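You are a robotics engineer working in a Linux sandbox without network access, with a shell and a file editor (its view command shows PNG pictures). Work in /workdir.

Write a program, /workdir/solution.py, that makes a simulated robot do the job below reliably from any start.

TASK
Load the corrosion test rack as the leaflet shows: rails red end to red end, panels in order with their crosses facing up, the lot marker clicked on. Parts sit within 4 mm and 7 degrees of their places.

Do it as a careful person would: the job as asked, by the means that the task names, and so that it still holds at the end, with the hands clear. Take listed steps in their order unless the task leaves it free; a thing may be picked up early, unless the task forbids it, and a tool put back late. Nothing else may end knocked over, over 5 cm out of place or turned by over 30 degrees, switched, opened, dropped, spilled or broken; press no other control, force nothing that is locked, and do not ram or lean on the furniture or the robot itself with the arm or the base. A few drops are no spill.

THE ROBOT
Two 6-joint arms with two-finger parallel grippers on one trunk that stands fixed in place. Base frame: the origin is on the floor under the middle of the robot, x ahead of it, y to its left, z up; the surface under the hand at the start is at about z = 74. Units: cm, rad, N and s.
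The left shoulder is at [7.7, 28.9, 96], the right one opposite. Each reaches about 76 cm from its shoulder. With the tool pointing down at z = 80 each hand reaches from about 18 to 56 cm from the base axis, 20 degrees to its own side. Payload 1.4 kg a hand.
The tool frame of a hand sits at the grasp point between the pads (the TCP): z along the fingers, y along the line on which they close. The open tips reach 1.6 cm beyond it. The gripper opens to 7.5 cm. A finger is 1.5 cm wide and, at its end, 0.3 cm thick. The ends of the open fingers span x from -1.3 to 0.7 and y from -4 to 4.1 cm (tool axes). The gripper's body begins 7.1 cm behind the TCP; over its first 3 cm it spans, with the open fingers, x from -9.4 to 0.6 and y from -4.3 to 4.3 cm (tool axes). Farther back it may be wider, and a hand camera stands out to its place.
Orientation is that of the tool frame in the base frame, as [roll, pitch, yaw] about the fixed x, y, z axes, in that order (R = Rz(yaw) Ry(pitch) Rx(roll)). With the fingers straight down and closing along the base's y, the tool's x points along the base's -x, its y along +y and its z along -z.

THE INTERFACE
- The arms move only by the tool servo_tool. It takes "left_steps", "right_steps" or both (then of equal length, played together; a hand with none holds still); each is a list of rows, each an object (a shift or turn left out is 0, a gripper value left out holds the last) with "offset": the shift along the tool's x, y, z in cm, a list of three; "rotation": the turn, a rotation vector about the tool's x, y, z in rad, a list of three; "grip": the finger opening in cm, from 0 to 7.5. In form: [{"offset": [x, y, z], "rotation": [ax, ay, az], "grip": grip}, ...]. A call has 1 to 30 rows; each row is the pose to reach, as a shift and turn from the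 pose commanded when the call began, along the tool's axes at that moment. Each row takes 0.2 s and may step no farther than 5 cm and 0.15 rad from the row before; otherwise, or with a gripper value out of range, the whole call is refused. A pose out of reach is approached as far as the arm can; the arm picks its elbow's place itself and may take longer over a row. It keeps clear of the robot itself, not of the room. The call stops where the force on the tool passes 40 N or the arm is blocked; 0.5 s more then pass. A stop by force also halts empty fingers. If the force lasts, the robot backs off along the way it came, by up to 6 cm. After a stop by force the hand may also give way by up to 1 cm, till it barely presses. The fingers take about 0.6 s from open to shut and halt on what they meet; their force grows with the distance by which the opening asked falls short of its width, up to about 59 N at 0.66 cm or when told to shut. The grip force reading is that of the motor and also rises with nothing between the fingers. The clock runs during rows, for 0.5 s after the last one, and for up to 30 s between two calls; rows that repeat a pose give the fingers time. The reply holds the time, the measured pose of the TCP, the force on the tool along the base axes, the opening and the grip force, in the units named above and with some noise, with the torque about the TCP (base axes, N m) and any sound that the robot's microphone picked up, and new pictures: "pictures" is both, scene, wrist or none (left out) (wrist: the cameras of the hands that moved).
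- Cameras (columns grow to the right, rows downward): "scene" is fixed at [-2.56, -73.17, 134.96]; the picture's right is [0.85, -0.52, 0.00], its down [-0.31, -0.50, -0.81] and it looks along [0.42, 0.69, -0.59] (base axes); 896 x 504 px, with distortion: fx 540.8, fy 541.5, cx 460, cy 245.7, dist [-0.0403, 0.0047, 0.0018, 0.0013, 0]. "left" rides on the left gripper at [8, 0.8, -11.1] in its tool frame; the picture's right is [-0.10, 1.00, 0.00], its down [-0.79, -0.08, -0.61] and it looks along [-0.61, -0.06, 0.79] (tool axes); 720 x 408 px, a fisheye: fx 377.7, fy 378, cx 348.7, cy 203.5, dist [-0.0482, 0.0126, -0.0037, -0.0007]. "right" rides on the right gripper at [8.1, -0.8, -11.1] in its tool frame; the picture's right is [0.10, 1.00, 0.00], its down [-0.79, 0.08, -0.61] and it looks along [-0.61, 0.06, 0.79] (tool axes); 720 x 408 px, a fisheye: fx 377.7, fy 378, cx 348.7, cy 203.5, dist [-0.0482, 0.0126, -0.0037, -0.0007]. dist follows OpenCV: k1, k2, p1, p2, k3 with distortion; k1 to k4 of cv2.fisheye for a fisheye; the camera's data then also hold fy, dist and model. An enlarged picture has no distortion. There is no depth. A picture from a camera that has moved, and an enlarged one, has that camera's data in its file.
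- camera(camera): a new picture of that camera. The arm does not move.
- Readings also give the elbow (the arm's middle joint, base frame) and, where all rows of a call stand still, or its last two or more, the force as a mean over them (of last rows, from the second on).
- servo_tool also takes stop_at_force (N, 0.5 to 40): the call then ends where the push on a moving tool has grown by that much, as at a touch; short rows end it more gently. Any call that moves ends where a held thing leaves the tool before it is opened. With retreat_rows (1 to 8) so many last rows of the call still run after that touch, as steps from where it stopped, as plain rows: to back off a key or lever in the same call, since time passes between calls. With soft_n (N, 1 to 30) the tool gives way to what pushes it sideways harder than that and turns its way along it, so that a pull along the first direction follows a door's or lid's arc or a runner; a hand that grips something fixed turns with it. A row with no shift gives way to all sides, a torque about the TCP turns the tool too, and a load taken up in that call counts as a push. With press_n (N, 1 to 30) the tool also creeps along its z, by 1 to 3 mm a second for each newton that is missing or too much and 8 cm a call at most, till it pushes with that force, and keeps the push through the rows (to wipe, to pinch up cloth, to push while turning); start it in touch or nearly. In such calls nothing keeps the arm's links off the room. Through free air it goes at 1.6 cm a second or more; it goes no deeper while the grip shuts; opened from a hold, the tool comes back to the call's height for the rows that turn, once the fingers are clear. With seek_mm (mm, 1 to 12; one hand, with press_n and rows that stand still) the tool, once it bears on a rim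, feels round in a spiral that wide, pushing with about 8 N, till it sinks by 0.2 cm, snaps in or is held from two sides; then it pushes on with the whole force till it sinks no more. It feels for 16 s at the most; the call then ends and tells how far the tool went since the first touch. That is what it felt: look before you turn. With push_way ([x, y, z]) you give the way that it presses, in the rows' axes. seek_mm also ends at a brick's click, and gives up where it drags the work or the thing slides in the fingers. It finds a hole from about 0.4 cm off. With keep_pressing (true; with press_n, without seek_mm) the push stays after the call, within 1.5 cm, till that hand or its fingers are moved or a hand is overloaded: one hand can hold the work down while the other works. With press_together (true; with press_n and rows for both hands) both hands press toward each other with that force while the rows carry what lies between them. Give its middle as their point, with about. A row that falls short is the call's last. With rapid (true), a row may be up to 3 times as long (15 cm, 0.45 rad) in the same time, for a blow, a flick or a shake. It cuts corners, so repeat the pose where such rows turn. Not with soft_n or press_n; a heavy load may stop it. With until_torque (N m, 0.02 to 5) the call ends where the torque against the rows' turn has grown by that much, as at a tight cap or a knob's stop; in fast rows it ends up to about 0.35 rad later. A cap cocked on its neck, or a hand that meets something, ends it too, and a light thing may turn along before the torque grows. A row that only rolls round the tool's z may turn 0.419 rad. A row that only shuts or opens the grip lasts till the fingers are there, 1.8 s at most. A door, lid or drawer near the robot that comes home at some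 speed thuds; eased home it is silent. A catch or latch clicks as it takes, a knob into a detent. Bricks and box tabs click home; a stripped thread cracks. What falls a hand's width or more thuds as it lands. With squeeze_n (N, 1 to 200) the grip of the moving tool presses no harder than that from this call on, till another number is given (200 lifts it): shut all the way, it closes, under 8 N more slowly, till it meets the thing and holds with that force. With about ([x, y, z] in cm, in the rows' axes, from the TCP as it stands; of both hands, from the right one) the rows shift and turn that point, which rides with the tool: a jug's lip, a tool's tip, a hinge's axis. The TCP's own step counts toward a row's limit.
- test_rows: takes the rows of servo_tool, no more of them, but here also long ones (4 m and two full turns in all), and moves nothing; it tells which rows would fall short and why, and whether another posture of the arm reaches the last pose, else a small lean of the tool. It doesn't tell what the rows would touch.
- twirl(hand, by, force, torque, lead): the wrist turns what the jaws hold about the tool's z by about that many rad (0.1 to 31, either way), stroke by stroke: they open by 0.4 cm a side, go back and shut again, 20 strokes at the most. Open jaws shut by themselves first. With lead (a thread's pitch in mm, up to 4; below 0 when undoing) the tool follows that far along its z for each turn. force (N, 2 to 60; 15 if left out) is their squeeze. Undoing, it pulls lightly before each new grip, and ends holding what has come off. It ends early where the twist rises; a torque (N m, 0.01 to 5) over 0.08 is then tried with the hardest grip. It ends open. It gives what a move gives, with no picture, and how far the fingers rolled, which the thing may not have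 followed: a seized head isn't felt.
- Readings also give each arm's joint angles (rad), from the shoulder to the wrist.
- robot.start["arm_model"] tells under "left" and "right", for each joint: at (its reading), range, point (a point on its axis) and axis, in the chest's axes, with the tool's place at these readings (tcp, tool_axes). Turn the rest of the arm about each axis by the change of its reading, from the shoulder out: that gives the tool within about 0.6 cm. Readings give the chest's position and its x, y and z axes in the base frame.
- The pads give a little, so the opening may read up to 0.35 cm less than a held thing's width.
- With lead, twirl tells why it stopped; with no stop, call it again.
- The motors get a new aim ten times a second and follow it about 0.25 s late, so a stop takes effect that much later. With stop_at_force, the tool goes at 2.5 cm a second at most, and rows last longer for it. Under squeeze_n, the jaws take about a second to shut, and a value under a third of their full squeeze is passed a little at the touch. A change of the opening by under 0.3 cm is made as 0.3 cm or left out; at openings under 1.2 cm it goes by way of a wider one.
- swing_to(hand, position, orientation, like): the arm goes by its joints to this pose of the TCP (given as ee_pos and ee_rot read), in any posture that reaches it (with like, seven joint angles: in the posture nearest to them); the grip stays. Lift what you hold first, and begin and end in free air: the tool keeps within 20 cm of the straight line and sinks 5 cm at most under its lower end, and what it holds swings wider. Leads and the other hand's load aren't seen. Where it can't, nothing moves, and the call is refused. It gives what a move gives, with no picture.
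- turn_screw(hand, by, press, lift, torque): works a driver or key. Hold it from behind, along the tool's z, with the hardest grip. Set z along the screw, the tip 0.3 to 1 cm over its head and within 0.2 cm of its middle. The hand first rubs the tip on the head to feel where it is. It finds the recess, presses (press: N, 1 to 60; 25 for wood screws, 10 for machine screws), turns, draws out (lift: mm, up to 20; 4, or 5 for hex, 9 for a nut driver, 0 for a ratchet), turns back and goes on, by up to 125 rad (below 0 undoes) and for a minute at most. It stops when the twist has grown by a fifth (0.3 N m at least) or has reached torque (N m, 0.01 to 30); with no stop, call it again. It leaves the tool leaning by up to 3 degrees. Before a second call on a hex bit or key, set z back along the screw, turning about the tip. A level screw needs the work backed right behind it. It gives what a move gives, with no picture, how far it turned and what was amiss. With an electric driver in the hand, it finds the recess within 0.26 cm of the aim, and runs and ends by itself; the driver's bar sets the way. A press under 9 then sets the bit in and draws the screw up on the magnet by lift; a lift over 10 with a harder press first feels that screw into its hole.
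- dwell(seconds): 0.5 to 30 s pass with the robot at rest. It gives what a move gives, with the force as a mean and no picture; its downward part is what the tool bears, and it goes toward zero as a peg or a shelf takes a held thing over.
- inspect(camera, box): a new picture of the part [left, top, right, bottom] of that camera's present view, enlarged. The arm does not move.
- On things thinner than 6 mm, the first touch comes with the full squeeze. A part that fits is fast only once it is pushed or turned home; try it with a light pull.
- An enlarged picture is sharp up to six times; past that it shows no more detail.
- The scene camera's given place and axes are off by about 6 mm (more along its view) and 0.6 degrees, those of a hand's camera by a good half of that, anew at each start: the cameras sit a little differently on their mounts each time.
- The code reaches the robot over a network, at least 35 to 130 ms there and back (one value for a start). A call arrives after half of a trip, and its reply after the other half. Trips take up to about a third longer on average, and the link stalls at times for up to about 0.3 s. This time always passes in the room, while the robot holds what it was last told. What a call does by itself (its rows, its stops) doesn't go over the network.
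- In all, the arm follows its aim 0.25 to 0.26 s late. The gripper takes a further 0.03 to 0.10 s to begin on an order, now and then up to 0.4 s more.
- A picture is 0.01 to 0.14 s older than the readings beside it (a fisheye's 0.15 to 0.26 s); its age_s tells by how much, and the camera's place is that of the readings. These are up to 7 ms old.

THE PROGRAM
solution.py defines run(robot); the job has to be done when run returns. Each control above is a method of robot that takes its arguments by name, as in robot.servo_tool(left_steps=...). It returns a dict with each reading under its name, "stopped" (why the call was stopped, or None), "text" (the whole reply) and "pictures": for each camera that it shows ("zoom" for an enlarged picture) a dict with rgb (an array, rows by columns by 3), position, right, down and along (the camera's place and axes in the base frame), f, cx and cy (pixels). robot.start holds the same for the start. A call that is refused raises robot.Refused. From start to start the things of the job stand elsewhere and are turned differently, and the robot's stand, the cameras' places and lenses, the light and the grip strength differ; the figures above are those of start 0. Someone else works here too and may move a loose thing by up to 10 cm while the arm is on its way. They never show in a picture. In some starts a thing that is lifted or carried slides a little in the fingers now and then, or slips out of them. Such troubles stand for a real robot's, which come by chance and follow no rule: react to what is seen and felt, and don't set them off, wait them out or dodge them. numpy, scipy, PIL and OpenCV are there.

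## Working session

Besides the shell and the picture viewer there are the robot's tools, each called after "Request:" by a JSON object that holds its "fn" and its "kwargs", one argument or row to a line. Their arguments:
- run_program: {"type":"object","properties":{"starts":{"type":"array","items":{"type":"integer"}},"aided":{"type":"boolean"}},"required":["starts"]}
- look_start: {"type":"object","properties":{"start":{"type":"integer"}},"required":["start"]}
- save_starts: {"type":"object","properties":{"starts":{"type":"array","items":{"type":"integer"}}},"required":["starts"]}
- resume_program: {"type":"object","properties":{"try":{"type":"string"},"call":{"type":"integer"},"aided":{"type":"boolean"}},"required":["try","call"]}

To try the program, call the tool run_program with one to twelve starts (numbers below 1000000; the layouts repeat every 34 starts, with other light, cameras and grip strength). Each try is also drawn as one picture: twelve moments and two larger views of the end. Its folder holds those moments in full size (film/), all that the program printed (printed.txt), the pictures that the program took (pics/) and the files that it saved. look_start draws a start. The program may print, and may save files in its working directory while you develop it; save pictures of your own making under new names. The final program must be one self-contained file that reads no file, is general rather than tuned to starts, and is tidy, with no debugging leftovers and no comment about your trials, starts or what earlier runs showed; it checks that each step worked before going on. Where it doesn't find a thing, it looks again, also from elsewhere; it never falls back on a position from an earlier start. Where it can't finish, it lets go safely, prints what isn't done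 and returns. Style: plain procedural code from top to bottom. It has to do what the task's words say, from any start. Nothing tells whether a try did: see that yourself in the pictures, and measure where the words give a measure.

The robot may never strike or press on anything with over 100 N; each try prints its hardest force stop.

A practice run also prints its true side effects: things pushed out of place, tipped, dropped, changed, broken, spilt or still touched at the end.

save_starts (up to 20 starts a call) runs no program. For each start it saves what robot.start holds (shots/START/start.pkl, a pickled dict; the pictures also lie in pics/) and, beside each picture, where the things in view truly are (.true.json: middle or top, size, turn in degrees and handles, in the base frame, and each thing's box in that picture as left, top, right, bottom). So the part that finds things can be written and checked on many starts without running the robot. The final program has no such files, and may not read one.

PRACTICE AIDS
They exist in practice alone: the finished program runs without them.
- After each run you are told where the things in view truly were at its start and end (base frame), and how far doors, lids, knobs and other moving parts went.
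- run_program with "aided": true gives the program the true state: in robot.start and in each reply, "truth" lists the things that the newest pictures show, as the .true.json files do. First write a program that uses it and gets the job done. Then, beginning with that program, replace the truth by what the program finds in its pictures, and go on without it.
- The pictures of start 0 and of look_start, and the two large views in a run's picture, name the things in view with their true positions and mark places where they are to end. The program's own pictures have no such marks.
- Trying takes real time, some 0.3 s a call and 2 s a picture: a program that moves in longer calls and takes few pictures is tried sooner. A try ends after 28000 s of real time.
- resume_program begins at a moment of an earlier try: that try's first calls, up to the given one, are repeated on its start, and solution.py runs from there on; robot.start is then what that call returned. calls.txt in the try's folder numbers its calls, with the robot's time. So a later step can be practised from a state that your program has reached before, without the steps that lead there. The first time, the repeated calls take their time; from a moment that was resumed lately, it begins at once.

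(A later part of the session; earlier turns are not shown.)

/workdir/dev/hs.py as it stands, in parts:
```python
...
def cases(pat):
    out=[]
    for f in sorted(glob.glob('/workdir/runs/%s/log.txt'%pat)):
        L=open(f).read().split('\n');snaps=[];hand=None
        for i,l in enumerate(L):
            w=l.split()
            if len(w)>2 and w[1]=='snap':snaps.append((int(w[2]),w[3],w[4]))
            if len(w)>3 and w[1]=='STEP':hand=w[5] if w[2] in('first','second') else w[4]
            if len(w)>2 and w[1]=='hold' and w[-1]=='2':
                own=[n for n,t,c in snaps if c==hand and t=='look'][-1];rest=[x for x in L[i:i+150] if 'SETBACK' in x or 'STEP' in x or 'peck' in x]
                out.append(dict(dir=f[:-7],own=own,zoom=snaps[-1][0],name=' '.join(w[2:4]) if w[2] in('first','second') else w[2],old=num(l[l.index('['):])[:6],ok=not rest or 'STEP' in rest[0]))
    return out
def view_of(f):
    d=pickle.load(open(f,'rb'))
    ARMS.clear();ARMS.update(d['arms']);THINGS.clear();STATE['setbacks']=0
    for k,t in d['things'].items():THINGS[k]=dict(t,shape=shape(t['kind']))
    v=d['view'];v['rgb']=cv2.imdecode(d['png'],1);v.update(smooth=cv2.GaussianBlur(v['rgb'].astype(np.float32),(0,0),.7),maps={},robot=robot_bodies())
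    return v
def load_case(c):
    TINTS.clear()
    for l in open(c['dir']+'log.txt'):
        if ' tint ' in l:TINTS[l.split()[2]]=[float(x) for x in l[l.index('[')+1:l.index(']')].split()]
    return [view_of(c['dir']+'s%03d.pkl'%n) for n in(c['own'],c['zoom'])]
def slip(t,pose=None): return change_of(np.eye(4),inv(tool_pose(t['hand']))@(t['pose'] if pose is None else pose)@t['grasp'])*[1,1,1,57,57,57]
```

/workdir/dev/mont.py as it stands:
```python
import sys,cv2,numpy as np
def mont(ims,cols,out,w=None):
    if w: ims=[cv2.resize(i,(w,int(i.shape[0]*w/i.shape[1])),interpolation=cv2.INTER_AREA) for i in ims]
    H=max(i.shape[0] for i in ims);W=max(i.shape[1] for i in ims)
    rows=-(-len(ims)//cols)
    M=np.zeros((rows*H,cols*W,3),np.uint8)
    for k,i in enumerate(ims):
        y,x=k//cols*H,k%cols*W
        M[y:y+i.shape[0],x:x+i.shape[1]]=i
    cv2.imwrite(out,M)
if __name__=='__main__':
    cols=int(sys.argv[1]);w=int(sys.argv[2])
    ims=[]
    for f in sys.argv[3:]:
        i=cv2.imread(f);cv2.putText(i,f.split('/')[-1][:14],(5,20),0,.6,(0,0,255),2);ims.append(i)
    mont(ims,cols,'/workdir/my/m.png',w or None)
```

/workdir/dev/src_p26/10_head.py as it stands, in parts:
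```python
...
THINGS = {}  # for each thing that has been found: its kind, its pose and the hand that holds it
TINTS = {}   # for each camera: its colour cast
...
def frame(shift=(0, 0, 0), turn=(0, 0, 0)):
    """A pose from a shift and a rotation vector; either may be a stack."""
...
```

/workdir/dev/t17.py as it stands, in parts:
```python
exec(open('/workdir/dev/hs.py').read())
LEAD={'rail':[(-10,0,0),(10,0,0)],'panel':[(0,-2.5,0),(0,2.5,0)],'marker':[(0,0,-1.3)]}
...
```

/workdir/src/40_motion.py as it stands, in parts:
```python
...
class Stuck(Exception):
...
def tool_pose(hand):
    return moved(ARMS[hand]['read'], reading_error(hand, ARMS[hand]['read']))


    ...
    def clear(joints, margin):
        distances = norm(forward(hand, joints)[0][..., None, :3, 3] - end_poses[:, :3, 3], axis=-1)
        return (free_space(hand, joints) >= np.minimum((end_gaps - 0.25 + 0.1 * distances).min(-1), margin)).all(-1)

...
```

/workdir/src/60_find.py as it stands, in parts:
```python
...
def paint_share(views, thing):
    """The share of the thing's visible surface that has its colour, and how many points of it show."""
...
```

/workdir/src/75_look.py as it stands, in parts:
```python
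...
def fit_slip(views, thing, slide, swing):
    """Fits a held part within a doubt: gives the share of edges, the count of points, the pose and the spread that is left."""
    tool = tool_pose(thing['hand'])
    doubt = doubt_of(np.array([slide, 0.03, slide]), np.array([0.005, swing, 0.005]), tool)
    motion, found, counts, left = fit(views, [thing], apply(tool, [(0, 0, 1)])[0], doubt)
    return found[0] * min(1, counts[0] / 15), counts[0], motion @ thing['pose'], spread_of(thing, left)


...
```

```bash
cd /workdir && cp -r src dev/src_p30 && cat dev/lib.py | head -40; cat dev/ed.py; grep -h " hold " runs/039_*/log.txt runs/040_*/log.txt | awk '{n=($3=="first"||$3=="second")?"rail":($3=="marker"?"marker":"panel"); s=$0; sub(/.*there/,"",s); c[n" "s]++} END{for(k in c)print c[k],k}' | sort -k2,2 -k1nr
```

```text
import glob,json,pickle,sys,time,re
sys.path.insert(0,'/workdir/dev')
from mont import mont
for f in sorted(glob.glob('/workdir/src/*.py')): exec(compile(open(f).read(),f,'exec'))
np.set_printoptions(precision=2,suppress=True,linewidth=170)
def truth_list(s):
    T={}
    for c in ['scene','right','left']:
        for t in json.load(open(f'/workdir/shots/{s}/pics/000_{c}.true.json'))['things']: T[(t['name'],tuple(t['centre']))]=t
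    return list(T.values())
def truth_things(L):
    W={};rails=list(RAILS)
    def P(t,dz,extra=np.eye(4)): return frame(t['centre'],np.radians(t['yaw'])*Z)@extra@frame((0,0,-dz))
    for t in L:
        n=t['name']
        if 'rack base' in n: W['base']=('base',P(t,2.2,frame(turn=-np.radians(t['tilt'])*X)))
        elif 'rail' in n: W[rails.pop(0)]=('rail',P(t,1.5,frame(turn=np.radians(t['tilt'])*X)))
        elif 'test panel' in n: W[n.split()[0]]=('panel',P(t,3.7))
        elif 'marker' in n: W['marker']=('marker',P(t,0,frame(turn=-np.radians(t['tilt'])*X)@frame(turn=Z*np.pi/2)))
        elif 'leaflet' in n: W['leaflet']=('leaflet',frame((*t['centre'][:2],74),np.radians(t['yaw']+90)*Z)@frame((-9.65,0,0)))
    if all(p in W for p in PANELS):
        A=np.array([complex(*h) for h in PANEL_HOLDERS]);B=np.array([complex(*W[p][1][:2,3]) for p in PANELS])
        r=((B-B.mean())*np.conj(A-A.mean())).sum();r/=abs(r);c=B.mean()-r*A.mean()
        W['board']=('board',frame((c.real,c.imag,BOARD_Z),np.angle(r)*Z))
        if 'leaflet' not in W: W['leaflet']=('leaflet',W['board'][1]@frame((21,0,-1.2)))
    return {n:dict(kind=k,pose=p,hand=None) for n,(k,p) in W.items()}
def log(*a,**k): pass
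STATE['last seen']=[]
def setup(st):
    ARMS.clear();THINGS.clear()
    for h in HANDS: ARMS[h]=dict(normal=np.eye(22),sum=np.zeros(22),model=np.zeros(22),fix=np.eye(4),rest=np.zeros(6))
    note(st)
def load_truth(s):
    W=truth_things(truth_list(s))
    for t in W.values():t['shape']=shape(t['kind'])
    return W
def draw(v,movers=None,col=(0,255,0),scale=1):
    im=cv2.resize(v['rgb'][:,:,::-1],None,fx=scale,fy=scale,interpolation=cv2.INTER_CUBIC);p=visible_edges(v,movers or list(THINGS.values()))[0]
    for u in (project(v,p)+.5)*scale-.5: cv2.circle(im,(int(u[0]*16+.5),int(u[1]*16+.5)),14,col,-1,cv2.LINE_AA,4)
    return im
def sub(f,a,b):
    f='/workdir/src/'+[n for n in __import__('os').listdir('/workdir/src') if n.startswith(f)][0]
    s=open(f).read();assert s.count(a)==1,(f,s.count(a),a);open(f,'w').write(s.replace(a,b))
def func(f,name,new):
    import re
    f='/workdir/src/'+[n for n in __import__('os').listdir('/workdir/src') if n.startswith(f)][0]
    s=open(f).read();m=re.search(r'^def %s\(.*?(?=^\S|\Z)'%name,s[:0]+s,re.S|re.M)
    a=m.start();m2=re.search(r'^\S',s[a+4:][s[a+4:].index('\n'):],re.M)
    b=a+4+s[a+4:].index('\n')+m2.start() if m2 else len(s)
    open(f,'w').write(s[:a]+(new.strip('\n')+('\n\n\n' if m2 else '\n') if new else '')+s[b:])
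31 marker  [True] 1
7 marker  [True, True] 2
1 marker  693.5   hold marker [0.2  0.01 0.06 0.01 0.42 0.01] spread 0.26 1
1 marker  698.7   hold marker [ 0.01  0.   -0.02  0.01 -0.03 -0.01] spread 0.19 1
1 marker  699.9   hold marker [0.21 0.02 0.06 0.02 0.44 0.03] spread 0.25 1
1 marker  707.5   hold marker [ 0.02  0.   -0.03  0.01 -0.04 -0.02] spread 0.19 1
1 marker  712.8   hold marker [0.18 0.01 0.06 0.03 0.6  0.04] spread 0.04 2
1 marker  720.8   hold marker [ 0.02  0.01 -0.06 -0.    0.04 -0.  ] spread 0.03 2
1 marker  727.2   hold marker [0.2  0.01 0.06 0.02 0.58 0.01] spread 0.25 1
1 marker  730.7   hold marker [0.21 0.01 0.05 0.01 0.59 0.01] spread 0.25 1
1 marker  734.1   hold marker [0.21 0.02 0.04 0.01 0.61 0.02] spread 0.25 1
1 marker  735.7   hold marker [ 0.03  0.   -0.06  0.01  0.03 -0.01] spread 0.19 1
1 marker  737.6   hold marker [0.22 0.01 0.04 0.01 0.61 0.01] spread 0.25 1
1 marker  740.0   hold marker [ 0.02  0.01 -0.06  0.01  0.06 -0.  ] spread 0.2 1
1 marker  741.6   hold marker [0.22 0.01 0.03 0.01 0.64 0.  ] spread 0.25 1
1 marker  789.3   hold marker [-0.01  0.01  0.1   0.   -0.03 -0.  ] spread 0.21 1
1 marker  791.0   hold marker [ 0.2  -0.    0.04  0.    0.36  0.01] spread 0.24 1
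1 marker  795.7   hold marker [ 0.02  0.    0.11  0.01 -0.05 -0.01] spread 0.22 1
1 marker  797.1   hold marker [ 0.21 -0.    0.05 -0.    0.33  0.01] spread 0.24 1
1 marker  806.4   hold marker [ 0.02 -0.    0.05 -0.   -0.02  0.  ] spread 0.03 2
1 marker  809.2   hold marker [ 0.23 -0.01 -0.02 -0.    0.29 -0.  ] spread 0.03 2
1 marker  818.5   hold marker [ 0.04  0.    0.06  0.01 -0.04 -0.01] spread 0.21 1
1 marker  822.1   hold marker [ 0.04  0.    0.06  0.01 -0.05 -0.01] spread 0.21 1
1 marker  823.4   hold marker [ 0.24 -0.   -0.02 -0.    0.23  0.  ] spread 0.24 1
1 marker  825.7   hold marker [-0.05  0.    0.02  0.    0.12 -0.  ] spread 0.22 1
1 marker  826.8   hold marker [ 0.25 -0.   -0.02 -0.    0.18  0.  ] spread 0.23 1
1 marker  831.1   hold marker [ 0.25  0.   -0.03  0.    0.13 -0.  ] spread 0.23 1
1 marker  832.0   hold marker [ 0.02  0.    0.05  0.01 -0.05 -0.01] spread 0.21 1
1 marker  832.0   hold marker [-0.04  0.01  0.02  0.01  0.1  -0.01] spread 0.22 1
1 marker  844.6   hold marker [-0.02  0.   -0.08  0.    0.2  -0.  ] spread 0.03 2
1 marker  858.8   hold marker [-0.01 -0.   -0.07  0.01  0.21 -0.01] spread 0.23 1
1 marker  862.5   hold marker [-0.   -0.   -0.07  0.01  0.2  -0.01] spread 0.23 1
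1 marker  866.8   hold marker [-0.01 -0.   -0.07  0.01  0.23 -0.01] spread 0.24 1
1 marker  893.2   hold marker [ 0.19  0.    0.09 -0.    0.13 -0.  ] spread 0.24 1
1 marker  899.4   hold marker [0.21 0.01 0.09 0.01 0.08 0.01] spread 0.24 1
1 marker  912.0   hold marker [0.26 0.01 0.   0.01 0.18 0.03] spread 0.03 2
1 marker  926.2   hold marker [ 0.27  0.01 -0.    0.01  0.17  0.02] spread 0.24 1
1 marker  929.8   hold marker [ 0.27  0.01 -0.01  0.01  0.16  0.01] spread 0.24 1
1 marker  934.2   hold marker [ 0.28  0.01 -0.02  0.01  0.15  0.02] spread 0.24 1
1 marker  964.6   hold marker [0.01 0.   0.02 0.01 0.07 0.01] spread 0.25 1
1 marker  973.4   hold marker [ 0.03  0.01  0.03  0.01 -0.    0.01] spread 0.26 1
1 marker  983.6   hold marker [-0.03  0.01  0.15  0.01 -0.06  0.  ] spread 0.03 2
1 marker  995.3   hold marker [-0.04  0.01  0.15  0.   -0.08  0.  ] spread 0.26 1
1 marker  998.9   hold marker [-0.04  0.01  0.15  0.   -0.12  0.01] spread 0.26 1
1 marker  [False] 1
1 marker 1003.4   hold marker [-0.04  0.01  0.15  0.   -0.16  0.01] spread 0.26 1
220 panel  [True] 1
45 panel  [True, True] 2
1 panel   65.2   hold base [ 0.02 -0.    0.03 -0.02  0.09  0.16] spread 0.17 1
1 panel   67.4   hold base [ 0.03 -0.    0.03  0.01  0.06  0.11] spread 0.16 1
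1 panel   68.7   hold base [-0.    0.01 -0.1   0.04  0.09 -0.  ] spread 0.15 1
1 panel   69.3   hold base [ 0.03 -0.    0.03  0.    0.06  0.1 ] spread 0.17 1
1 panel   70.8   hold base [ 0.    0.02 -0.1   0.04  0.08 -0.02] spread 0.15 1
1 panel   72.7   hold base [ 0.01  0.02 -0.1   0.03  0.08 -0.01] spread 0.15 1
1 panel   74.0   hold base [ 0.01 -0.   -0.03  0.06 -0.06  0.05] spread 0.17 1
1 panel   76.1   hold base [ 0.   -0.   -0.03  0.06 -0.1   0.05] spread 0.17 1
1 panel   78.0   hold base [ 0.   -0.01 -0.02  0.06 -0.13  0.03] spread 0.17 1
1 panel  234.2   hold zinc [ 0.    0.   -0.05  0.11  0.37  0.01] spread 0.37 1
1 panel  240.8   hold zinc [-0.    0.01 -0.06 -0.    0.39  0.03] spread 0.42 1
1 panel  241.1   hold zinc [-0.12 -0.01 -0.1   0.02 -0.04 -0.04] spread 0.33 1
1 panel  246.1   hold zinc [-0.01  0.01  0.09 -0.02  0.22  0.05] spread 0.47 1
1 panel  247.0   hold zinc [-0.11 -0.01 -0.08  0.01 -0.09 -0.02] spread 0.41 1
1 panel  251.9   hold zinc [-0.01  0.01  0.09 -0.04  0.25  0.08] spread 0.48 1
1 panel  252.7   hold zinc [ 0.06 -0.01 -0.15  0.13  0.27  0.05] spread 0.05 2
1 panel  253.9   hold zinc [-0.02 -0.01 -0.13  0.14 -0.07 -0.06] spread 0.05 2
1 panel  259.2   hold zinc [-0.03  0.01  0.07  0.02  0.24  0.11] spread 0.07 2
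1 panel  260.2   hold zinc [ 0.05 -0.01  0.06  0.04 -0.32 -0.04] spread 0.34 1
1 panel  262.9   hold zinc [-0.03 -0.01 -0.13  0.02 -0.12 -0.07] spread 0.37 1
1 panel  263.0   hold zinc [-0.08 -0.    0.01  0.04 -0.14 -0.05] spread 0.39 1
1 panel  266.4   hold zinc [ 0.04  0.    0.05 -0.02 -0.31  0.02] spread 0.34 1
1 panel  266.4   hold zinc [ 0.06 -0.   -0.15  0.1   0.27 -0.  ] spread 0.41 1
1 panel  266.9   hold zinc [-0.03 -0.01 -0.12  0.   -0.16 -0.05] spread 0.37 1
1 panel  268.9   hold zinc [-0.03  0.01  0.06 -0.05  0.25  0.09] spread 0.47 1
1 panel  269.4   hold zinc [-0.08  0.01  0.01 -0.06 -0.12  0.08] spread 0.4 1
1 panel  270.8   hold zinc [-0.04 -0.01 -0.11  0.02 -0.21 -0.06] spread 0.34 1
1 panel  272.9   hold zinc [ 0.05  0.   -0.16  0.09  0.26  0.  ] spread 0.42 1
1 panel  274.7   hold zinc [-0.04  0.02  0.1  -0.05 -0.4   0.04] spread 0.05 2
1 panel  274.7   hold zinc [-0.04 -0.01 -0.11 -0.   -0.23 -0.03] spread 0.33 1
1 panel  274.9   hold zinc [-0.02  0.01  0.06 -0.04  0.27  0.08] spread 0.58 1
1 panel  277.2   hold zinc [ 0.17  0.03  0.66 -0.15 -0.09  0.12] spread 0.07 2
1 panel  281.0   hold zinc [-0.05 -0.01 -0.1   0.03 -0.25 -0.05] spread 0.41 1
1 panel  285.0   hold zinc [-0.03  0.01  0.1  -0.05 -0.38  0.06] spread 0.52 1
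1 panel  287.2   hold zinc [ 0.18  0.02  0.66 -0.05 -0.05  0.09] spread 0.42 1
1 panel  291.2   hold zinc [-0.03  0.01  0.1  -0.01 -0.34  0.05] spread 0.34 1
1 panel  292.4   hold zinc [ 0.05  0.01  0.04 -0.01 -0.02  0.07] spread 0.57 1
1 panel  293.3   hold zinc [ 0.19  0.02  0.66 -0.01 -0.03  0.07] spread 0.52 1
1 panel  296.4   hold zinc [ 0.05  0.01  0.04 -0.   -0.02  0.04] spread 0.58 1
1 panel  307.7   hold copper [ 0.07 -0.    0.03 -0.   -0.08 -0.01] spread 0.49 1
1 panel  313.9   hold copper [-0.02 -0.01  0.01  0.03  0.15 -0.02] spread 0.22 1
1 panel  314.9   hold copper [ 0.06 -0.    0.03 -0.01 -0.09 -0.03] spread 0.49 1
1 panel  318.8   hold zinc [-0.04 -0.   -0.02  0.03 -0.18 -0.04] spread 0.39 1
1 panel  320.0   hold copper [ 0.06  0.01 -0.02 -0.12 -0.1   0.05] spread 0.35 1
1 panel  320.2   hold copper [-0.03 -0.    0.    0.02  0.2  -0.  ] spread 0.35 1
1 panel  321.2   hold copper [-0.04 -0.01 -0.03 -0.05 -0.4  -0.06] spread 0.08 2
1 panel  322.7   hold copper [-0.08  0.01  0.04 -0.02 -0.03  0.01] spread 0.48 1
1 panel  324.7   hold zinc [-0.05  0.   -0.02  0.03 -0.19 -0.02] spread 0.39 1
1 panel  326.2   hold copper [ 0.05  0.01 -0.02 -0.   -0.13  0.03] spread 0.36 1
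1 panel  329.1   hold copper [-0.08  0.01  0.04 -0.06 -0.01  0.05] spread 0.59 1
1 panel  330.1   hold copper [-0.04 -0.01 -0.03 -0.02 -0.4  -0.03] spread 0.5 1
1 panel  331.2   hold copper [-0.04  0.    0.09 -0.    0.44  0.02] spread 0.68 1
1 panel  331.3   hold copper [-0.06  0.01 -0.03  0.05  2.41 -0.02] spread 0.1 2
1 panel  331.4   hold zinc [ 0.05  0.01  0.04 -0.02 -0.02  0.04] spread 0.47 1
1 panel  334.7   hold zinc [ 0.05  0.    0.04  0.   -0.03  0.01] spread 0.48 1
1 panel  335.1   hold zinc [-0.06  0.01 -0.03  0.17 -0.42 -0.02] spread 0.05 2
1 panel  336.1   hold copper [-0.03 -0.01 -0.02 -0.01 -0.42 -0.05] spread 0.59 1
1 panel  336.3   hold copper [-0.    0.02  0.01 -0.07  0.28  0.05] spread 0.1 2
1 panel  337.2   hold copper [ 0.08  0.   -0.04 -0.06  0.01 -0.04] spread 0.05 2
1 panel  342.9   hold zinc [ 0.16 -0.01 -0.24  0.05 -0.28 -0.05] spread 0.06 2
1 panel  344.0   hold copper [-0.03  0.01  0.09  0.    0.44  0.05] spread 0.66 1
1 panel  344.8   hold copper [-0.05 -0.   -0.02  0.01  2.41 -0.01] spread 0.53 1
1 panel  345.1   hold copper [-0.    0.01  0.   -0.06  0.29  0.04] spread 0.45 1
1 panel  347.6   hold zinc [-0.06  0.   -0.03  0.04 -0.42 -0.01] spread 0.49 1
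1 panel  348.5   hold copper [-0.04 -0.   -0.02  0.    2.43 -0.  ] spread 0.51 1
1 panel  350.1   hold copper [ 0.07  0.   -0.04 -0.03 -0.01  0.02] spread 0.34 1
1 panel  351.3   hold zinc [-0.06  0.   -0.03  0.   -0.42  0.02] spread 0.56 1
1 panel  352.0   hold copper [-0.04 -0.   -0.01  0.01  2.44 -0.01] spread 0.51 1
1 panel  352.1   hold zinc [-0.04  0.01 -0.02  0.05 -0.26  0.02] spread 0.48 1
1 panel  352.9   hold zinc [ 0.15 -0.   -0.24  0.04 -0.29 -0.06] spread 0.47 1
1 panel  353.9   hold copper [ 0.07  0.   -0.04 -0.06 -0.07  0.02] spread 0.34 1
1 panel  354.4   hold copper [ 0.04  0.    0.05 -0.02  0.24 -0.01] spread 0.07 2
1 panel  356.5   hold zinc [ 0.15 -0.   -0.24  0.04 -0.28 -0.05] spread 0.47 1
1 panel  357.7   hold zinc [-0.06 -0.   -0.03  0.04 -0.42 -0.03] spread 0.47 1
1 panel  357.8   hold zinc [-0.05  0.01 -0.02  0.03 -0.29  0.04] spread 0.36 1
1 panel  360.3   hold copper [ 0.07  0.   -0.04 -0.07 -0.1   0.03] spread 0.35 1
1 panel  362.4   hold zinc [ 0.14 -0.01 -0.24  0.02 -0.28 -0.04] spread 0.59 1
1 panel  364.0   hold zinc [-0.02  0.02 -0.19  0.17 -0.7   0.06] spread 0.06 2
1 panel  365.6   hold copper [0.04 0.01 0.04 0.   0.25 0.04] spread 0.64 1
1 panel  371.8   hold copper [0.04 0.01 0.04 0.   0.26 0.05] spread 0.64 1
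1 panel  372.8   hold zinc [-0.02  0.01 -0.19 -0.01 -0.69  0.06] spread 0.4 1
1 panel  374.7   hold copper [-0.03 -0.   -0.01  0.01  2.44 -0.01] spread 0.63 1
1 panel  377.8   hold copper [-0.    0.02 -0.   -0.12  0.31  0.09] spread 0.45 1
1 panel  378.9   hold zinc [-0.02  0.01 -0.19  0.03 -0.66  0.02] spread 0.54 1
1 panel  381.5   hold black [-0.03 -0.01  0.01  0.08 -0.02 -0.04] spread 0.23 1
1 panel  382.1   hold copper [-0.    0.03 -0.01 -0.17  0.4   0.14] spread 0.44 1
1 panel  386.9   hold copper [ 0.08 -0.01  0.1   0.02 -0.23 -0.05] spread 0.53 1
1 panel  388.3   hold black [-0.03 -0.01  0.02  0.06 -0.04 -0.04] spread 0.41 1
1 panel  389.8   hold copper [-0.    0.03 -0.01 -0.17  0.4   0.14] spread 0.1 2
1 panel  393.1   hold copper [ 0.07 -0.01  0.1   0.01 -0.25 -0.03] spread 0.72 1
1 panel  397.4   hold black [-0.31 -0.02  0.32  0.15  5.55 -0.1 ] spread 0.11 2
1 panel  399.4   hold copper [-0.    0.03 -0.01 -0.17  0.4   0.14] spread 0.48 1
1 panel  400.1   hold black [ 0.06 -0.02 -0.07  0.   -0.09 -0.06] spread 0.38 1
1 panel  401.2   hold copper [ 0.02  0.01  0.04  0.03 -0.01  0.  ] spread 0.07 2
1 panel  403.8   hold copper [ 0.06 -0.01  0.02 -0.06 -0.38  0.03] spread 0.42 1
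1 panel  405.5   hold copper [ 0.05 -0.01  0.01 -0.07 -0.38  0.03] spread 0.44 1
1 panel  405.9   hold black [ 0.06 -0.01 -0.06  0.03 -0.15 -0.08] spread 0.38 1
1 panel  406.6   hold copper [-0.01  0.    0.01  0.01 -0.17 -0.  ] spread 0.64 1
1 panel  408.6   hold black [ 0.05 -0.01  0.31  0.06  0.11 -0.04] spread 0.4 1
1 panel  408.7   hold black [-0.3  -0.    0.33  0.03  5.56 -0.03] spread 0.59 1
1 panel  411.5   hold copper [ 0.02 -0.01  0.04  0.02 -0.02 -0.04] spread 0.53 1
1 panel  412.3   hold black [-0.31 -0.    0.32  0.01  5.58 -0.02] spread 0.58 1
1 panel  412.9   hold black [ 0.04  0.    0.31  0.04  0.07 -0.01] spread 0.41 1
1 panel  413.1   hold black [ 0.11 -0.01 -0.07  0.05 -0.14 -0.08] spread 0.1 2
1 panel  416.6   hold copper [ 0.03 -0.01 -0.25 -0.09  0.8  -0.01] spread 0.05 2
1 panel  417.6   hold copper [ 0.01 -0.    0.04  0.01 -0.02 -0.02] spread 0.54 1
1 panel  417.9   hold copper [ 0.    0.01  0.05 -0.02 -0.21  0.04] spread 0.32 1
< truncated lines 206-363 >
...01 -0.26 -0.01] spread 0.4 1
1 panel  680.7   hold yellow [-0.04  0.01 -0.13  0.07 -0.24  0.01] spread 0.43 1
1 panel  684.9   hold yellow [ 0.02 -0.01  0.02  0.08  0.02 -0.05] spread 0.55 1
1 panel  686.4   hold blue [ 0.06  0.01 -0.01 -0.13 -0.05 -0.09] spread 0.05 2
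1 panel  690.7   hold yellow [ 0.01 -0.    0.02  0.05 -0.   -0.03] spread 0.5 1
1 panel  693.7   hold blue [ 0.08 -0.01 -0.01  0.03  0.06 -0.06] spread 0.4 1
1 panel  695.7   hold blue [ 0.08 -0.01 -0.    0.05  0.04 -0.08] spread 0.33 1
1 panel  696.1   hold blue [ 0.05 -0.   -0.02 -0.   -0.05  0.01] spread 0.39 1
1 panel  698.9   hold yellow [ 0.03 -0.01 -0.1   0.04 -0.08 -0.03] spread 0.06 2
1 panel  699.8   hold blue [ 0.04 -0.   -0.02  0.   -0.05  0.  ] spread 0.35 1
1 panel  702.0   hold black [-0.07 -0.01  0.04  0.05  0.21  0.09] spread 0.25 1
1 panel  703.0   hold blue [ 0.07 -0.01  0.03  0.07  0.04 -0.06] spread 0.05 2
1 panel  705.9   hold blue [ 0.04 -0.   -0.02 -0.04 -0.07  0.03] spread 0.34 1
1 panel  709.2   hold yellow [ 0.04  0.   -0.1   0.03 -0.1  -0.  ] spread 0.5 1
1 panel  711.9   hold blue [ 0.07 -0.01  0.02  0.    0.03 -0.04] spread 0.33 1
1 panel  712.8   hold green [-0.04  0.   -0.07 -0.03  0.    0.04] spread 0.38 1
1 panel  713.1   hold yellow [ 0.05 -0.   -0.09  0.04 -0.14 -0.01] spread 0.5 1
1 panel  713.3   hold black [-0.07 -0.01  0.01  0.09  0.29  0.07] spread 0.06 2
1 panel  717.3   hold green [-0.02  0.01  0.08 -0.01 -0.13  0.04] spread 0.42 1
1 panel  718.2   hold blue [ 0.06 -0.01  0.02  0.02  0.01 -0.06] spread 0.39 1
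1 panel  719.3   hold yellow [ 0.05 -0.   -0.09  0.05 -0.15 -0.02] spread 0.49 1
1 panel  719.6   hold green [-0.06 -0.   -0.08 -0.05  0.01  0.06] spread 0.5 1
1 panel  723.8   hold green [-0.03  0.01  0.09 -0.01 -0.15  0.04] spread 0.37 1
1 panel  725.3   hold black [-0.06 -0.01  0.03  0.02  0.31  0.08] spread 0.25 1
1 panel  728.5   hold green [-0.04  0.01 -0.08 -0.09  0.05  0.07] spread 0.05 2
1 panel  732.5   hold green [-0.03  0.01 -0.04 -0.04 -0.23  0.03] spread 0.05 2
1 panel  739.1   hold green [-0.05  0.   -0.08 -0.03  0.06  0.04] spread 0.33 1
1 panel  742.8   hold green [-0.07  0.   -0.09 -0.03  0.06  0.04] spread 0.44 1
1 panel  743.2   hold green [-0.04  0.01 -0.04  0.01 -0.25  0.06] spread 0.37 1
1 panel  746.6   hold green [-0.08  0.   -0.1  -0.01  0.07  0.03] spread 0.39 1
1 panel  746.7   hold green [-0.05  0.01 -0.04 -0.   -0.26  0.07] spread 0.43 1
1 panel  748.1   hold yellow [ 0.02 -0.    0.05  0.06  0.23 -0.02] spread 0.51 1
1 panel  752.2   hold yellow [ 0.01  0.01  0.04 -0.    0.23  0.03] spread 0.42 1
1 panel  752.7   hold green [-0.08  0.   -0.1  -0.02  0.07  0.05] spread 0.38 1
1 panel  752.8   hold green [-0.05  0.02 -0.03 -0.02 -0.28  0.08] spread 0.45 1
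1 panel  756.6   hold green [ 0.08  0.01  0.   -0.05  0.1   0.1 ] spread 0.48 1
1 panel  759.7   hold black [-0.06 -0.01  0.03  0.04  0.28  0.08] spread 0.25 1
1 panel  762.4   hold yellow [-0.02  0.   -0.05  0.   -0.29 -0.01] spread 0.22 1
1 panel  763.0   hold green [ 0.07  0.01  0.   -0.05  0.08  0.1 ] spread 0.38 1
1 panel  763.5   hold yellow [ 0.07  0.01 -0.14 -0.03 -0.09  0.07] spread 0.06 2
1 panel  768.2   hold yellow [-0.02  0.    0.4  -0.03 -1.68  0.02] spread 0.19 1
1 panel  770.7   hold black [-0.05 -0.01 -0.    0.07  0.35  0.1 ] spread 0.06 2
1 panel  771.4   hold green [-0.02  0.02 -0.14 -0.07  0.26  0.08] spread 0.05 2
1 panel  776.3   hold yellow [ 0.07  0.   -0.14  0.03 -0.12  0.01] spread 0.41 1
1 panel  776.4   hold yellow [-0.01  0.    0.37 -0.06 -1.65 -0.01] spread 0.06 2
1 panel  781.9   hold green [-0.03  0.01 -0.13 -0.02  0.25  0.08] spread 0.47 1
1 panel  782.3   hold yellow [ 0.07  0.   -0.13 -0.01 -0.12  0.02] spread 0.35 1
1 panel  782.4   hold black [-0.05 -0.01  0.01  0.05  0.3   0.06] spread 0.25 1
1 panel  786.7   hold yellow [-0.    0.    0.38 -0.04 -1.71  0.02] spread 0.2 1
1 panel  787.8   hold green [-0.03  0.01 -0.13 -0.05  0.25  0.1 ] spread 0.49 1
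1 panel  790.3   hold yellow [-0.    0.    0.38 -0.03 -1.73  0.02] spread 0.21 1
1 panel  796.3   hold yellow [-0.    0.    0.38 -0.03 -1.77  0.02] spread 0.21 1
1 panel  815.9   hold green [ 0.03 -0.01 -0.02 -0.02  0.03  0.01] spread 0.34 1
1 panel  816.8   hold black [-0.05 -0.01  0.02  0.03  0.26  0.09] spread 0.25 1
1 panel  822.0   hold green [ 0.02 -0.01 -0.03 -0.02  0.05  0.01] spread 0.35 1
1 panel  828.1   hold black [-0.03 -0.01  0.    0.05  0.28  0.12] spread 0.06 2
1 panel  830.6   hold green [-0.1  -0.01 -0.31 -0.02  0.22 -0.05] spread 0.05 2
1 panel  832.0   hold yellow [ 0.07 -0.01  0.01  0.04  0.28 -0.1 ] spread 0.33 1
1 panel  833.7   hold yellow [ 0.06 -0.01  0.01  0.04  0.23 -0.12] spread 0.36 1
1 panel  840.7   hold black [-0.04 -0.01  0.01  0.03  0.23  0.06] spread 0.25 1
1 panel  841.3   hold green [-0.1  -0.   -0.3  -0.02  0.19  0.02] spread 0.34 1
1 panel  842.2   hold yellow [-0.06 -0.01  0.1   0.07  0.16 -0.05] spread 0.05 2
1 panel  845.0   hold green [-0.09 -0.   -0.3  -0.    0.17  0.01] spread 0.33 1
1 panel  851.1   hold green [-0.09  0.   -0.3  -0.02  0.15  0.02] spread 0.38 1
1 panel  853.0   hold yellow [-0.06 -0.01  0.1  -0.01  0.14 -0.04] spread 0.37 1
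1 panel  859.2   hold yellow [-0.06 -0.01  0.1   0.03  0.12 -0.07] spread 0.39 1
1 panel  899.3   hold green [-0.02  0.01  0.03 -0.02 -0.07 -0.  ] spread 0.21 1
1 panel  903.3   hold green [-0.03  0.    0.02 -0.02 -0.    0.01] spread 0.22 1
1 panel  914.2   hold green [-0.02  0.01 -0.   -0.03  0.03  0.05] spread 0.07 2
1 panel  926.6   hold green [-0.02  0.01  0.   -0.04  0.01  0.01] spread 0.22 1
1 panel  932.6   hold green [-0.02  0.    0.   -0.03  0.02  0.01] spread 0.29 1
1 panel  [False] 1
89 rail  [True] 1
16 rail  [True, True] 2
7 rail  [False] 1
1 rail   76.5   hold first rail [ 0.02 -0.01 -0.01 -0.   -0.14 -0.1 ] spread 0.25 1
1 rail   78.6   hold first rail [-0.03 -0.    0.06  0.01  0.18  0.05] spread 0.19 1
1 rail   80.8   hold first rail [-0.02  0.    0.05  0.01  0.19  0.08] spread 0.19 1
1 rail   81.0   hold first rail [-0.01 -0.01 -0.01 -0.   -0.3  -0.04] spread 0.2 1
1 rail   81.2   hold first rail [ 0.02 -0.01  0.03 -0.   -0.24 -0.05] spread 0.26 1
1 rail   81.8   hold first rail [ 0.01 -0.   -0.03  0.01 -0.09 -0.09] spread 0.25 1
1 rail   85.2   hold first rail [-0.03 -0.01 -0.03 -0.01 -0.29 -0.03] spread 0.2 1
1 rail   90.8   hold first rail [ 0.02 -0.    0.03 -0.   -0.24 -0.04] spread 0.26 1
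1 rail   93.6   hold first rail [ 0.06 -0.01 -0.08  0.   -0.24 -0.28] spread 0.04 2
1 rail   95.6   hold first rail [-0.03  0.04  0.05  0.11  0.04  0.27] spread 0.04 2
1 rail   97.7   hold first rail [-0.03 -0.02 -0.04 -0.02 -0.33  0.02] spread 0.04 2
1 rail  100.4   hold first rail [ 0.14 -0.01 -0.23  0.    0.26 -0.06] spread 0.19 1
1 rail  100.7   hold first rail [0.03 0.01 0.05 0.04 0.31 0.04] spread 0.19 1
1 rail  102.4   hold first rail [ 0.03  0.02  0.02  0.04  0.04 -0.1 ] spread 0.04 2
1 rail  106.3   hold first rail [0.03 0.02 0.05 0.03 0.28 0.14] spread 0.18 1
1 rail  107.6   hold first rail [ 0.05 -0.01 -0.08 -0.   -0.09 -0.04] spread 0.25 1
1 rail  107.7   hold first rail [ 0.1  -0.02 -0.17 -0.03  0.15 -0.06] spread 0.19 1
1 rail  109.8   hold first rail [ 0.14 -0.   -0.23  0.01  0.28 -0.01] spread 0.22 1
1 rail  112.0   hold first rail [ 0.04 -0.01 -0.08 -0.    0.04 -0.06] spread 0.25 1
1 rail  112.8   hold first rail [-0.03 -0.01 -0.05 -0.01 -0.32 -0.02] spread 0.2 1
1 rail  113.0   hold first rail [-0.02  0.01  0.05  0.04  0.18  0.15] spread 0.19 1
1 rail  116.3   hold first rail [-0.03 -0.01 -0.06 -0.01 -0.31 -0.02] spread 0.2 1
1 rail  116.5   hold first rail [ 0.01  0.02 -0.04  0.03  0.44  0.11] spread 0.03 2
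1 rail  116.5   hold first rail [ 0.03 -0.    0.02 -0.    0.05 -0.02] spread 0.26 1
1 rail  116.6   hold first rail [-0.01  0.01  0.04  0.04  0.25  0.13] spread 0.19 1
1 rail  116.8   hold first rail [ 0.12 -0.   -0.16 -0.    0.22  0.06] spread 0.2 1
1 rail  120.1   hold first rail [-0.02 -0.01 -0.07 -0.01 -0.29 -0.02] spread 0.2 1
1 rail  120.6   hold first rail [ 0.13 -0.01 -0.21 -0.01  0.31 -0.01] spread 0.04 2
1 rail  123.3   hold first rail [ 0.04 -0.   -0.08 -0.    0.15 -0.02] spread 0.39 1
1 rail  124.0   hold first rail [-0.02 -0.01 -0.07 -0.01 -0.26 -0.02] spread 0.2 1
1 rail  127.2   hold first rail [-0.01  0.01  0.03  0.05  0.28  0.13] spread 0.27 1
1 rail  128.1   hold first rail [ 0.01 -0.01 -0.09  0.    4.7  -0.03] spread 0.04 2
1 rail  128.7   hold first rail [ 0.03 -0.    0.01 -0.    0.03 -0.04] spread 0.26 1
1 rail  129.2   hold first rail [ 0.03  0.01  0.09  0.02 -0.21  0.11] spread 0.11 1
1 rail  130.3   hold first rail [ 0.05  0.02 -0.01  0.03  0.44  0.2 ] spread 0.18 1
1 rail  134.0   hold first rail [ 0.06  0.02 -0.    0.03  0.43  0.2 ] spread 0.18 1
1 rail  134.0   hold first rail [ 0.14 -0.   -0.22  0.    0.33  0.02] spread 0.2 1
1 rail  137.6   hold first rail [ 0.14 -0.   -0.22  0.01  0.34  0.02] spread 0.2 1
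1 rail  137.8   hold first rail [ 0.04  0.01  0.07  0.02 -0.25  0.17] spread 0.11 1
1 rail  137.9   hold first rail [-0.02 -0.01 -0.08 -0.01 -0.26  0.  ] spread 0.3 1
1 rail  141.3   hold first rail [ 0.15 -0.   -0.23  0.    0.38  0.03] spread 0.2 1
1 rail  142.6   hold first rail [ 0.01 -0.   -0.1   0.01  4.66  0.02] spread 0.2 1
1 rail  144.8   hold first rail [0.06 0.02 0.   0.03 0.42 0.17] spread 0.28 1
1 rail  146.1   hold first rail [ 0.01 -0.   -0.11  0.01  4.65  0.02] spread 0.19 1
1 rail  152.1   hold first rail [ 0.15 -0.   -0.23 -0.    0.38  0.02] spread 0.28 1
1 rail  156.0   hold second rail [-0.03 -0.    0.07  0.01  0.01  0.01] spread 0.15 1
1 rail  156.7   hold first rail [ 0.02  0.   -0.12  0.    4.62 -0.03] spread 0.27 1
1 rail  157.1   hold second rail [-0.08 -0.01  0.05 -0.01 -0.13 -0.02] spread 0.22 1
1 rail  159.3   hold second rail [-0.15 -0.01  0.11 -0.02 -0.2   0.04] spread 0.29 1
1 rail  165.2   hold second rail [-0.03 -0.    0.06  0.01  0.05  0.03] spread 0.14 1
1 rail  166.6   hold second rail [-0.07  0.    0.04  0.01 -0.25 -0.03] spread 0.22 1
1 rail  168.9   hold second rail [-0.15 -0.01  0.11 -0.03 -0.15  0.06] spread 0.29 1
1 rail  174.3   hold second rail [-0.02  0.02 -0.04  0.03 -0.24  0.19] spread 0.21 1
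1 rail  177.2   hold second rail [ 0.07 -0.01  0.14  0.03 -0.23 -0.08] spread 0.04 2
1 rail  178.2   hold second rail [-0.07  0.01 -0.02  0.   -0.04  0.07] spread 0.04 2
1 rail  178.6   hold second rail [-0.03 -0.01 -0.09 -0.07  0.46 -0.12] spread 0.08 1
1 rail  178.7   hold second rail [ 0.21 -0.03  0.26 -0.04  0.74 -0.05] spread 0.22 1
1 rail  180.3   hold second rail [-0.14  0.    0.09 -0.04  0.02  0.11] spread 0.04 2
1 rail  181.6   hold first rail [ 0.08  0.01  0.07  0.01 -0.15  0.05] spread 0.24 1
1 rail  182.6   hold second rail [ 0.23 -0.02  0.28 -0.02  0.76 -0.14] spread 0.25 1
1 rail  183.0   hold second rail [ 0.   -0.01 -0.03  0.    0.2  -0.05] spread 0.21 1
1 rail  184.3   hold second rail [-0.02  0.01 -0.05  0.02 -0.26  0.15] spread 0.21 1
1 rail  186.0   hold first rail [ 0.12  0.01  0.1   0.01 -0.1   0.06] spread 0.24 1
1 rail  186.9   hold second rail [ 0.   -0.   -0.04 -0.    0.18 -0.05] spread 0.2 1
1 rail  187.9   hold second rail [-0.03 -0.01 -0.08 -0.04  0.46 -0.1 ] spread 0.08 1
1 rail  188.0   hold second rail [-0.02  0.02 -0.05  0.03 -0.28  0.15] spread 0.21 1
1 rail  190.9   hold second rail [-0.01  0.    0.08  0.01 -0.12  0.02] spread 0.14 1
1 rail  192.6   hold second rail [-0.05 -0.01 -0.01 -0.   -0.15 -0.03] spread 0.23 1
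1 rail  194.7   hold second rail [-0.14 -0.    0.09 -0.03  0.07  0.08] spread 0.28 1
1 rail  194.8   hold second rail [-0.01  0.04  0.9   0.02  0.21  0.04] spread 0.04 2
1 rail  195.0   hold second rail [-0.02 -0.    0.06  0.01 -0.03  0.03] spread 0.15 1
1 rail  196.3   hold second rail [-0.04 -0.   -0.01 -0.01 -0.21 -0.03] spread 0.23 1
1 rail  197.7   hold second rail [-0.01  0.02 -0.04  0.    0.07  0.01] spread 0.04 2
1 rail  198.4   hold second rail [-0.14 -0.    0.08 -0.03  0.09  0.08] spread 0.28 1
1 rail  198.8   hold first rail [ 0.11 -0.    0.15  0.02 -0.17  0.17] spread 0.04 2
1 rail  200.0   hold second rail [-0.03 -0.01 -0.02 -0.01 -0.26 -0.04] spread 0.22 1
1 rail  202.0   hold second rail [-0.14 -0.    0.07 -0.03  0.12  0.09] spread 0.29 1
1 rail  206.1   hold second rail [-0.03 -0.    0.06 -0.01  0.03 -0.  ] spread 0.24 1
1 rail  210.1   hold second rail [ 0.01  0.01  0.9   0.02  0.21 -0.01] spread 0.22 1
1 rail  211.6   hold second rail [-0.01  0.   -0.05  0.02  0.08 -0.01] spread 0.2 1
1 rail  212.0   hold second rail [-0.03 -0.   -0.02 -0.01 -0.28 -0.03] spread 0.22 1
1 rail  212.9   hold first rail [ 0.11  0.    0.15  0.01 -0.17  0.07] spread 0.24 1
1 rail  213.7   hold second rail [-0.13 -0.    0.07 -0.02  0.14  0.06] spread 0.29 1
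1 rail  214.1   hold second rail [ 0.03  0.01  0.9   0.01  0.22 -0.01] spread 0.21 1
1 rail  215.3   hold second rail [-0.01  0.   -0.07  0.02  0.09 -0.01] spread 0.19 1
1 rail  216.4   hold first rail [ 0.11  0.    0.15  0.01 -0.17  0.12] spread 0.24 1
1 rail  219.2   hold second rail [-0.    0.   -0.08  0.02  0.09 -0.03] spread 0.2 1
1 rail  220.0   hold first rail [ 0.11  0.01  0.15  0.   -0.14  0.05] spread 0.24 1
1 rail  220.2   hold second rail [ 0.12  0.01 -0.07  0.03 -0.04  0.05] spread 0.18 1
1 rail  223.6   hold first rail [ 0.11  0.    0.15  0.01 -0.14  0.07] spread 0.24 1
1 rail  225.5   hold second rail [ 0.13  0.02 -0.07  0.01 -0.09  0.15] spread 0.18 1
1 rail  225.7   hold second rail [ 0.04  0.01  0.89 -0.    0.15  0.01] spread 0.29 1
1 rail  230.9   hold second rail [-0.   -0.   -0.08 -0.    0.22 -0.02] spread 0.26 1
1 rail  233.6   hold second rail [ 0.11  0.01 -0.08  0.01  0.03  0.22] spread 0.04 2
1 rail  235.8   hold first rail [ 0.11 -0.    0.15  0.02 -0.15  0.1 ] spread 0.33 1
1 rail  241.6   hold second rail [-0.03  0.01 -0.    0.01 -0.03  0.06] spread 0.25 1
1 rail  244.1   hold second rail [ 0.13  0.01 -0.08  0.02 -0.05  0.2 ] spread 0.18 1
1 rail  247.7   hold second rail [ 0.14  0.02 -0.08  0.01 -0.09  0.22] spread 0.18 1
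1 rail  253.6   hold second rail [-0.15  0.01  0.12  0.06 -0.1   0.18] spread 0.04 2
1 rail  258.6   hold second rail [ 0.14  0.01 -0.08  0.02 -0.12  0.18] spread 0.27 1
1 rail  267.4   hold second rail [-0.14  0.    0.13  0.01 -0.04  0.09] spread 0.25 1
1 rail  271.1   hold second rail [-0.13  0.    0.13  0.01 -0.01  0.11] spread 0.25 1
1 rail  274.5   hold second rail [-0.05 -0.   -0.01  0.   -0.2   0.02] spread 0.22 1
1 rail  278.8   hold second rail [-0.04  0.   -0.02  0.02 -0.25  0.05] spread 0.21 1
1 rail  283.1   hold second rail [-0.13 -0.    0.13  0.02  0.01  0.13] spread 0.38 1
1 rail  289.1   hold second rail [-0.03 -0.01 -0.05  0.03 -0.14  0.1 ] spread 0.04 2
1 rail  302.0   hold second rail [-0.02  0.   -0.06  0.03 -0.06  0.09] spread 0.21 1
1 rail  305.8   hold second rail [-0.01  0.   -0.07  0.03  0.01  0.08] spread 0.21 1
1 rail  309.4   hold second rail [-0.01  0.   -0.07  0.03  0.08  0.08] spread 0.21 1
1 rail  321.0   hold second rail [-0.    0.   -0.08  0.02  0.03  0.07] spread 0.31 1
```

```bash
cd /workdir && cat > dev/t19.py <<'EOF'
exec(open('/workdir/dev/hs.py').read())
def log(*a):print('     ',*[round(float(x),2) if isinstance(x,(float,np.floating)) else x for x in a])
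def far(view,thing):
    pads = tool_pose(thing['hand']) @ frame(Z)
    for swing in (-0.5, -0.33, -0.16, 0, 0.16, 0.33, 0.5):
        trial = dict(thing, pose=pads @ frame(0.5 * Z, swing * Y) @ inv(pads) @ thing['pose'])
        for doubt in ((0.7, 0.08), (0.3, 0.05), (0.2, 0.03)):
            r = fit_slip([view], trial, *doubt); trial['pose'] = r[2]
        print('   ',swing,round(r[0],2),int(r[1]),round(r[3],2),slip(thing,r[2])[[0,2,4]],np.round(paint_share([view],trial),2))
for a in sys.argv[1:]:
    run,n=a.split(':');d='/workdir/runs/%s/'%run
    TINTS.clear()
    for l in open(d+'log.txt'):
        if ' tint ' in l:TINTS[l.split()[2]]=[float(x) for x in l[l.index('[')+1:l.index(']')].split()]
    v=view_of(d+'s%03d.pkl'%int(n));t=[t for t in THINGS.values() if t['hand']][0];print(a,t['name'],t['hand'],v['camera'],slip(t)[[0,2,4]])
    t0=time.time();far(v,t);print('   time',round(time.time()-t0,1))
EOF
python3 dev/t19.py 040_start204:10 040_start204:13 040_start204:19 040_start204:23 039_start45:70 039_start45:80; grep -l "there \[False\]" runs/040_*/log.txt
```

```text
040_start204:10 first rail right right [ 0.   -0.1   0.08]
    -0.5 0.32 120 0.19 [  2.26   1.58 -28.03] [ 0.48 25.  ]
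    -0.33 0.36 89 0.17 [  1.05   0.22 -17.21] [ 0.57 21.  ]
    -0.16 0.3 95 0.19 [  1.53   0.61 -12.72] [ 0.55 22.  ]
    0 0.56 122 0.16 [-0.    1.38 16.87] [ 0.85 53.  ]
    0.16 0.61 129 0.17 [ 0.02  1.45 19.06] [ 0.85 55.  ]
    0.33 0.62 130 0.17 [ 0.16  1.23 19.61] [ 0.78 55.  ]
    0.5 0.63 129 0.17 [ 0.19  1.18 19.75] [ 0.78 55.  ]
   time 0.6
040_start204:13 first rail right right [ 0.   -0.1   0.08]
    -0.5 0.33 103 0.19 [  1.15   1.23 -30.1 ] [ 0.64 22.  ]
    -0.33 0.34 134 0.19 [  2.82   0.9  -24.74] [ 0.54 24.  ]
    -0.16 0.36 112 0.17 [  3.55   0.98 -12.65] [ 0.61 23.  ]
    0 0.37 108 0.17 [ 0.62  0.62 -4.62] [ 0.64 22.  ]
    0.16 0.58 128 0.16 [-0.02  1.44 18.  ] [ 0.85 55.  ]
    0.33 0.59 126 0.16 [ 0.    1.4  18.13] [ 0.85 55.  ]
    0.5 0.6 128 0.18 [ 0.18  1.2  19.75] [ 0.8 56. ]
   time 0.6
040_start204:19 first rail right left [ 0.   -0.1   0.08]
    -0.5 0.24 158 0.08 [  0.19  -1.33 -31.3 ] [ 0.57 76.  ]
    -0.33 0.28 237 0.07 [  1.41  -2.12 -14.17] [ 0.46 95.  ]
    -0.16 0.57 433 0.06 [ 2.62  0.99 15.12] [  0.82 131.  ]
    0 0.25 414 0.06 [-0.06  2.26  3.67] [  0.73 133.  ]
    0.16 0.74 385 0.06 [-0.21  1.72 15.24] [  0.96 122.  ]
    0.33 0.74 386 0.06 [-0.21  1.72 15.25] [  0.96 122.  ]
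    0.5 0.74 386 0.06 [-0.21  1.72 15.28] [  0.96 122.  ]
   time 1.9
040_start204:23 first rail right left [-0.19  1.72 15.56]
    -0.5 0.18 250 0.07 [ -0.29   1.99 -24.19] [ 0.76 86.  ]
    -0.33 0.66 418 0.05 [-0.19  1.72 18.1 ] [  0.95 130.  ]
    -0.16 0.66 418 0.05 [-0.18  1.72 18.12] [  0.95 130.  ]
    0 0.66 418 0.05 [-0.18  1.72 18.14] [  0.95 130.  ]
    0.16 0.66 417 0.05 [-0.18  1.72 18.18] [  0.95 130.  ]
    0.33 0.66 417 0.05 [-0.18  1.72 18.23] [  0.95 130.  ]
    0.5 0.65 417 0.05 [-0.18  1.72 18.32] [  0.94 130.  ]
   time 2.0
039_start45:70 copper right left [-0.   -0.01  0.4 ]
    -0.5 0.52 81 0.09 [  0.76   1.76 -14.41] [ 0.58 99.  ]
    -0.33 0.52 81 0.09 [  0.76   1.76 -14.4 ] [ 0.58 99.  ]
    -0.16 0.52 83 0.09 [  0.77   1.77 -14.45] [ 0.59 99.  ]
    0 0.9 74 0.08 [ 0.74  0.91 15.21] [ 0.74 91.  ]
    0.16 0.91 75 0.08 [ 0.74  0.91 15.24] [ 0.74 91.  ]
    0.33 0.83 75 0.08 [ 0.72  0.91 15.46] [ 0.73 91.  ]
    0.5 0.83 75 0.08 [ 0.72  0.91 15.46] [ 0.73 91.  ]
   time 0.9
039_start45:80 copper right left [-0.01 -0.02  0.44]
    -0.5 0.2 61 0.11 [  0.1   -2.63 -33.52] [ 0.29 55.  ]
    -0.33 0.25 112 0.1 [ -3.34   1.02 -17.27] [  0. 135.]
    -0.16 0.24 105 0.1 [-2.79 -0.11 -6.85] [  0.08 132.  ]
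    0 0.25 81 0.11 [1.13 3.67 2.19] [ 0.64 58.  ]
    0.16 0.75 105 0.07 [ 0.73  0.92 20.54] [  0.77 121.  ]
    0.33 0.74 105 0.07 [ 0.73  0.92 20.53] [  0.77 121.  ]
    0.5 0.75 105 0.07 [ 0.73  0.92 20.56] [  0.77 121.  ]
   time 0.9
runs/040_start204/log.txt
runs/040_start205/log.txt
```

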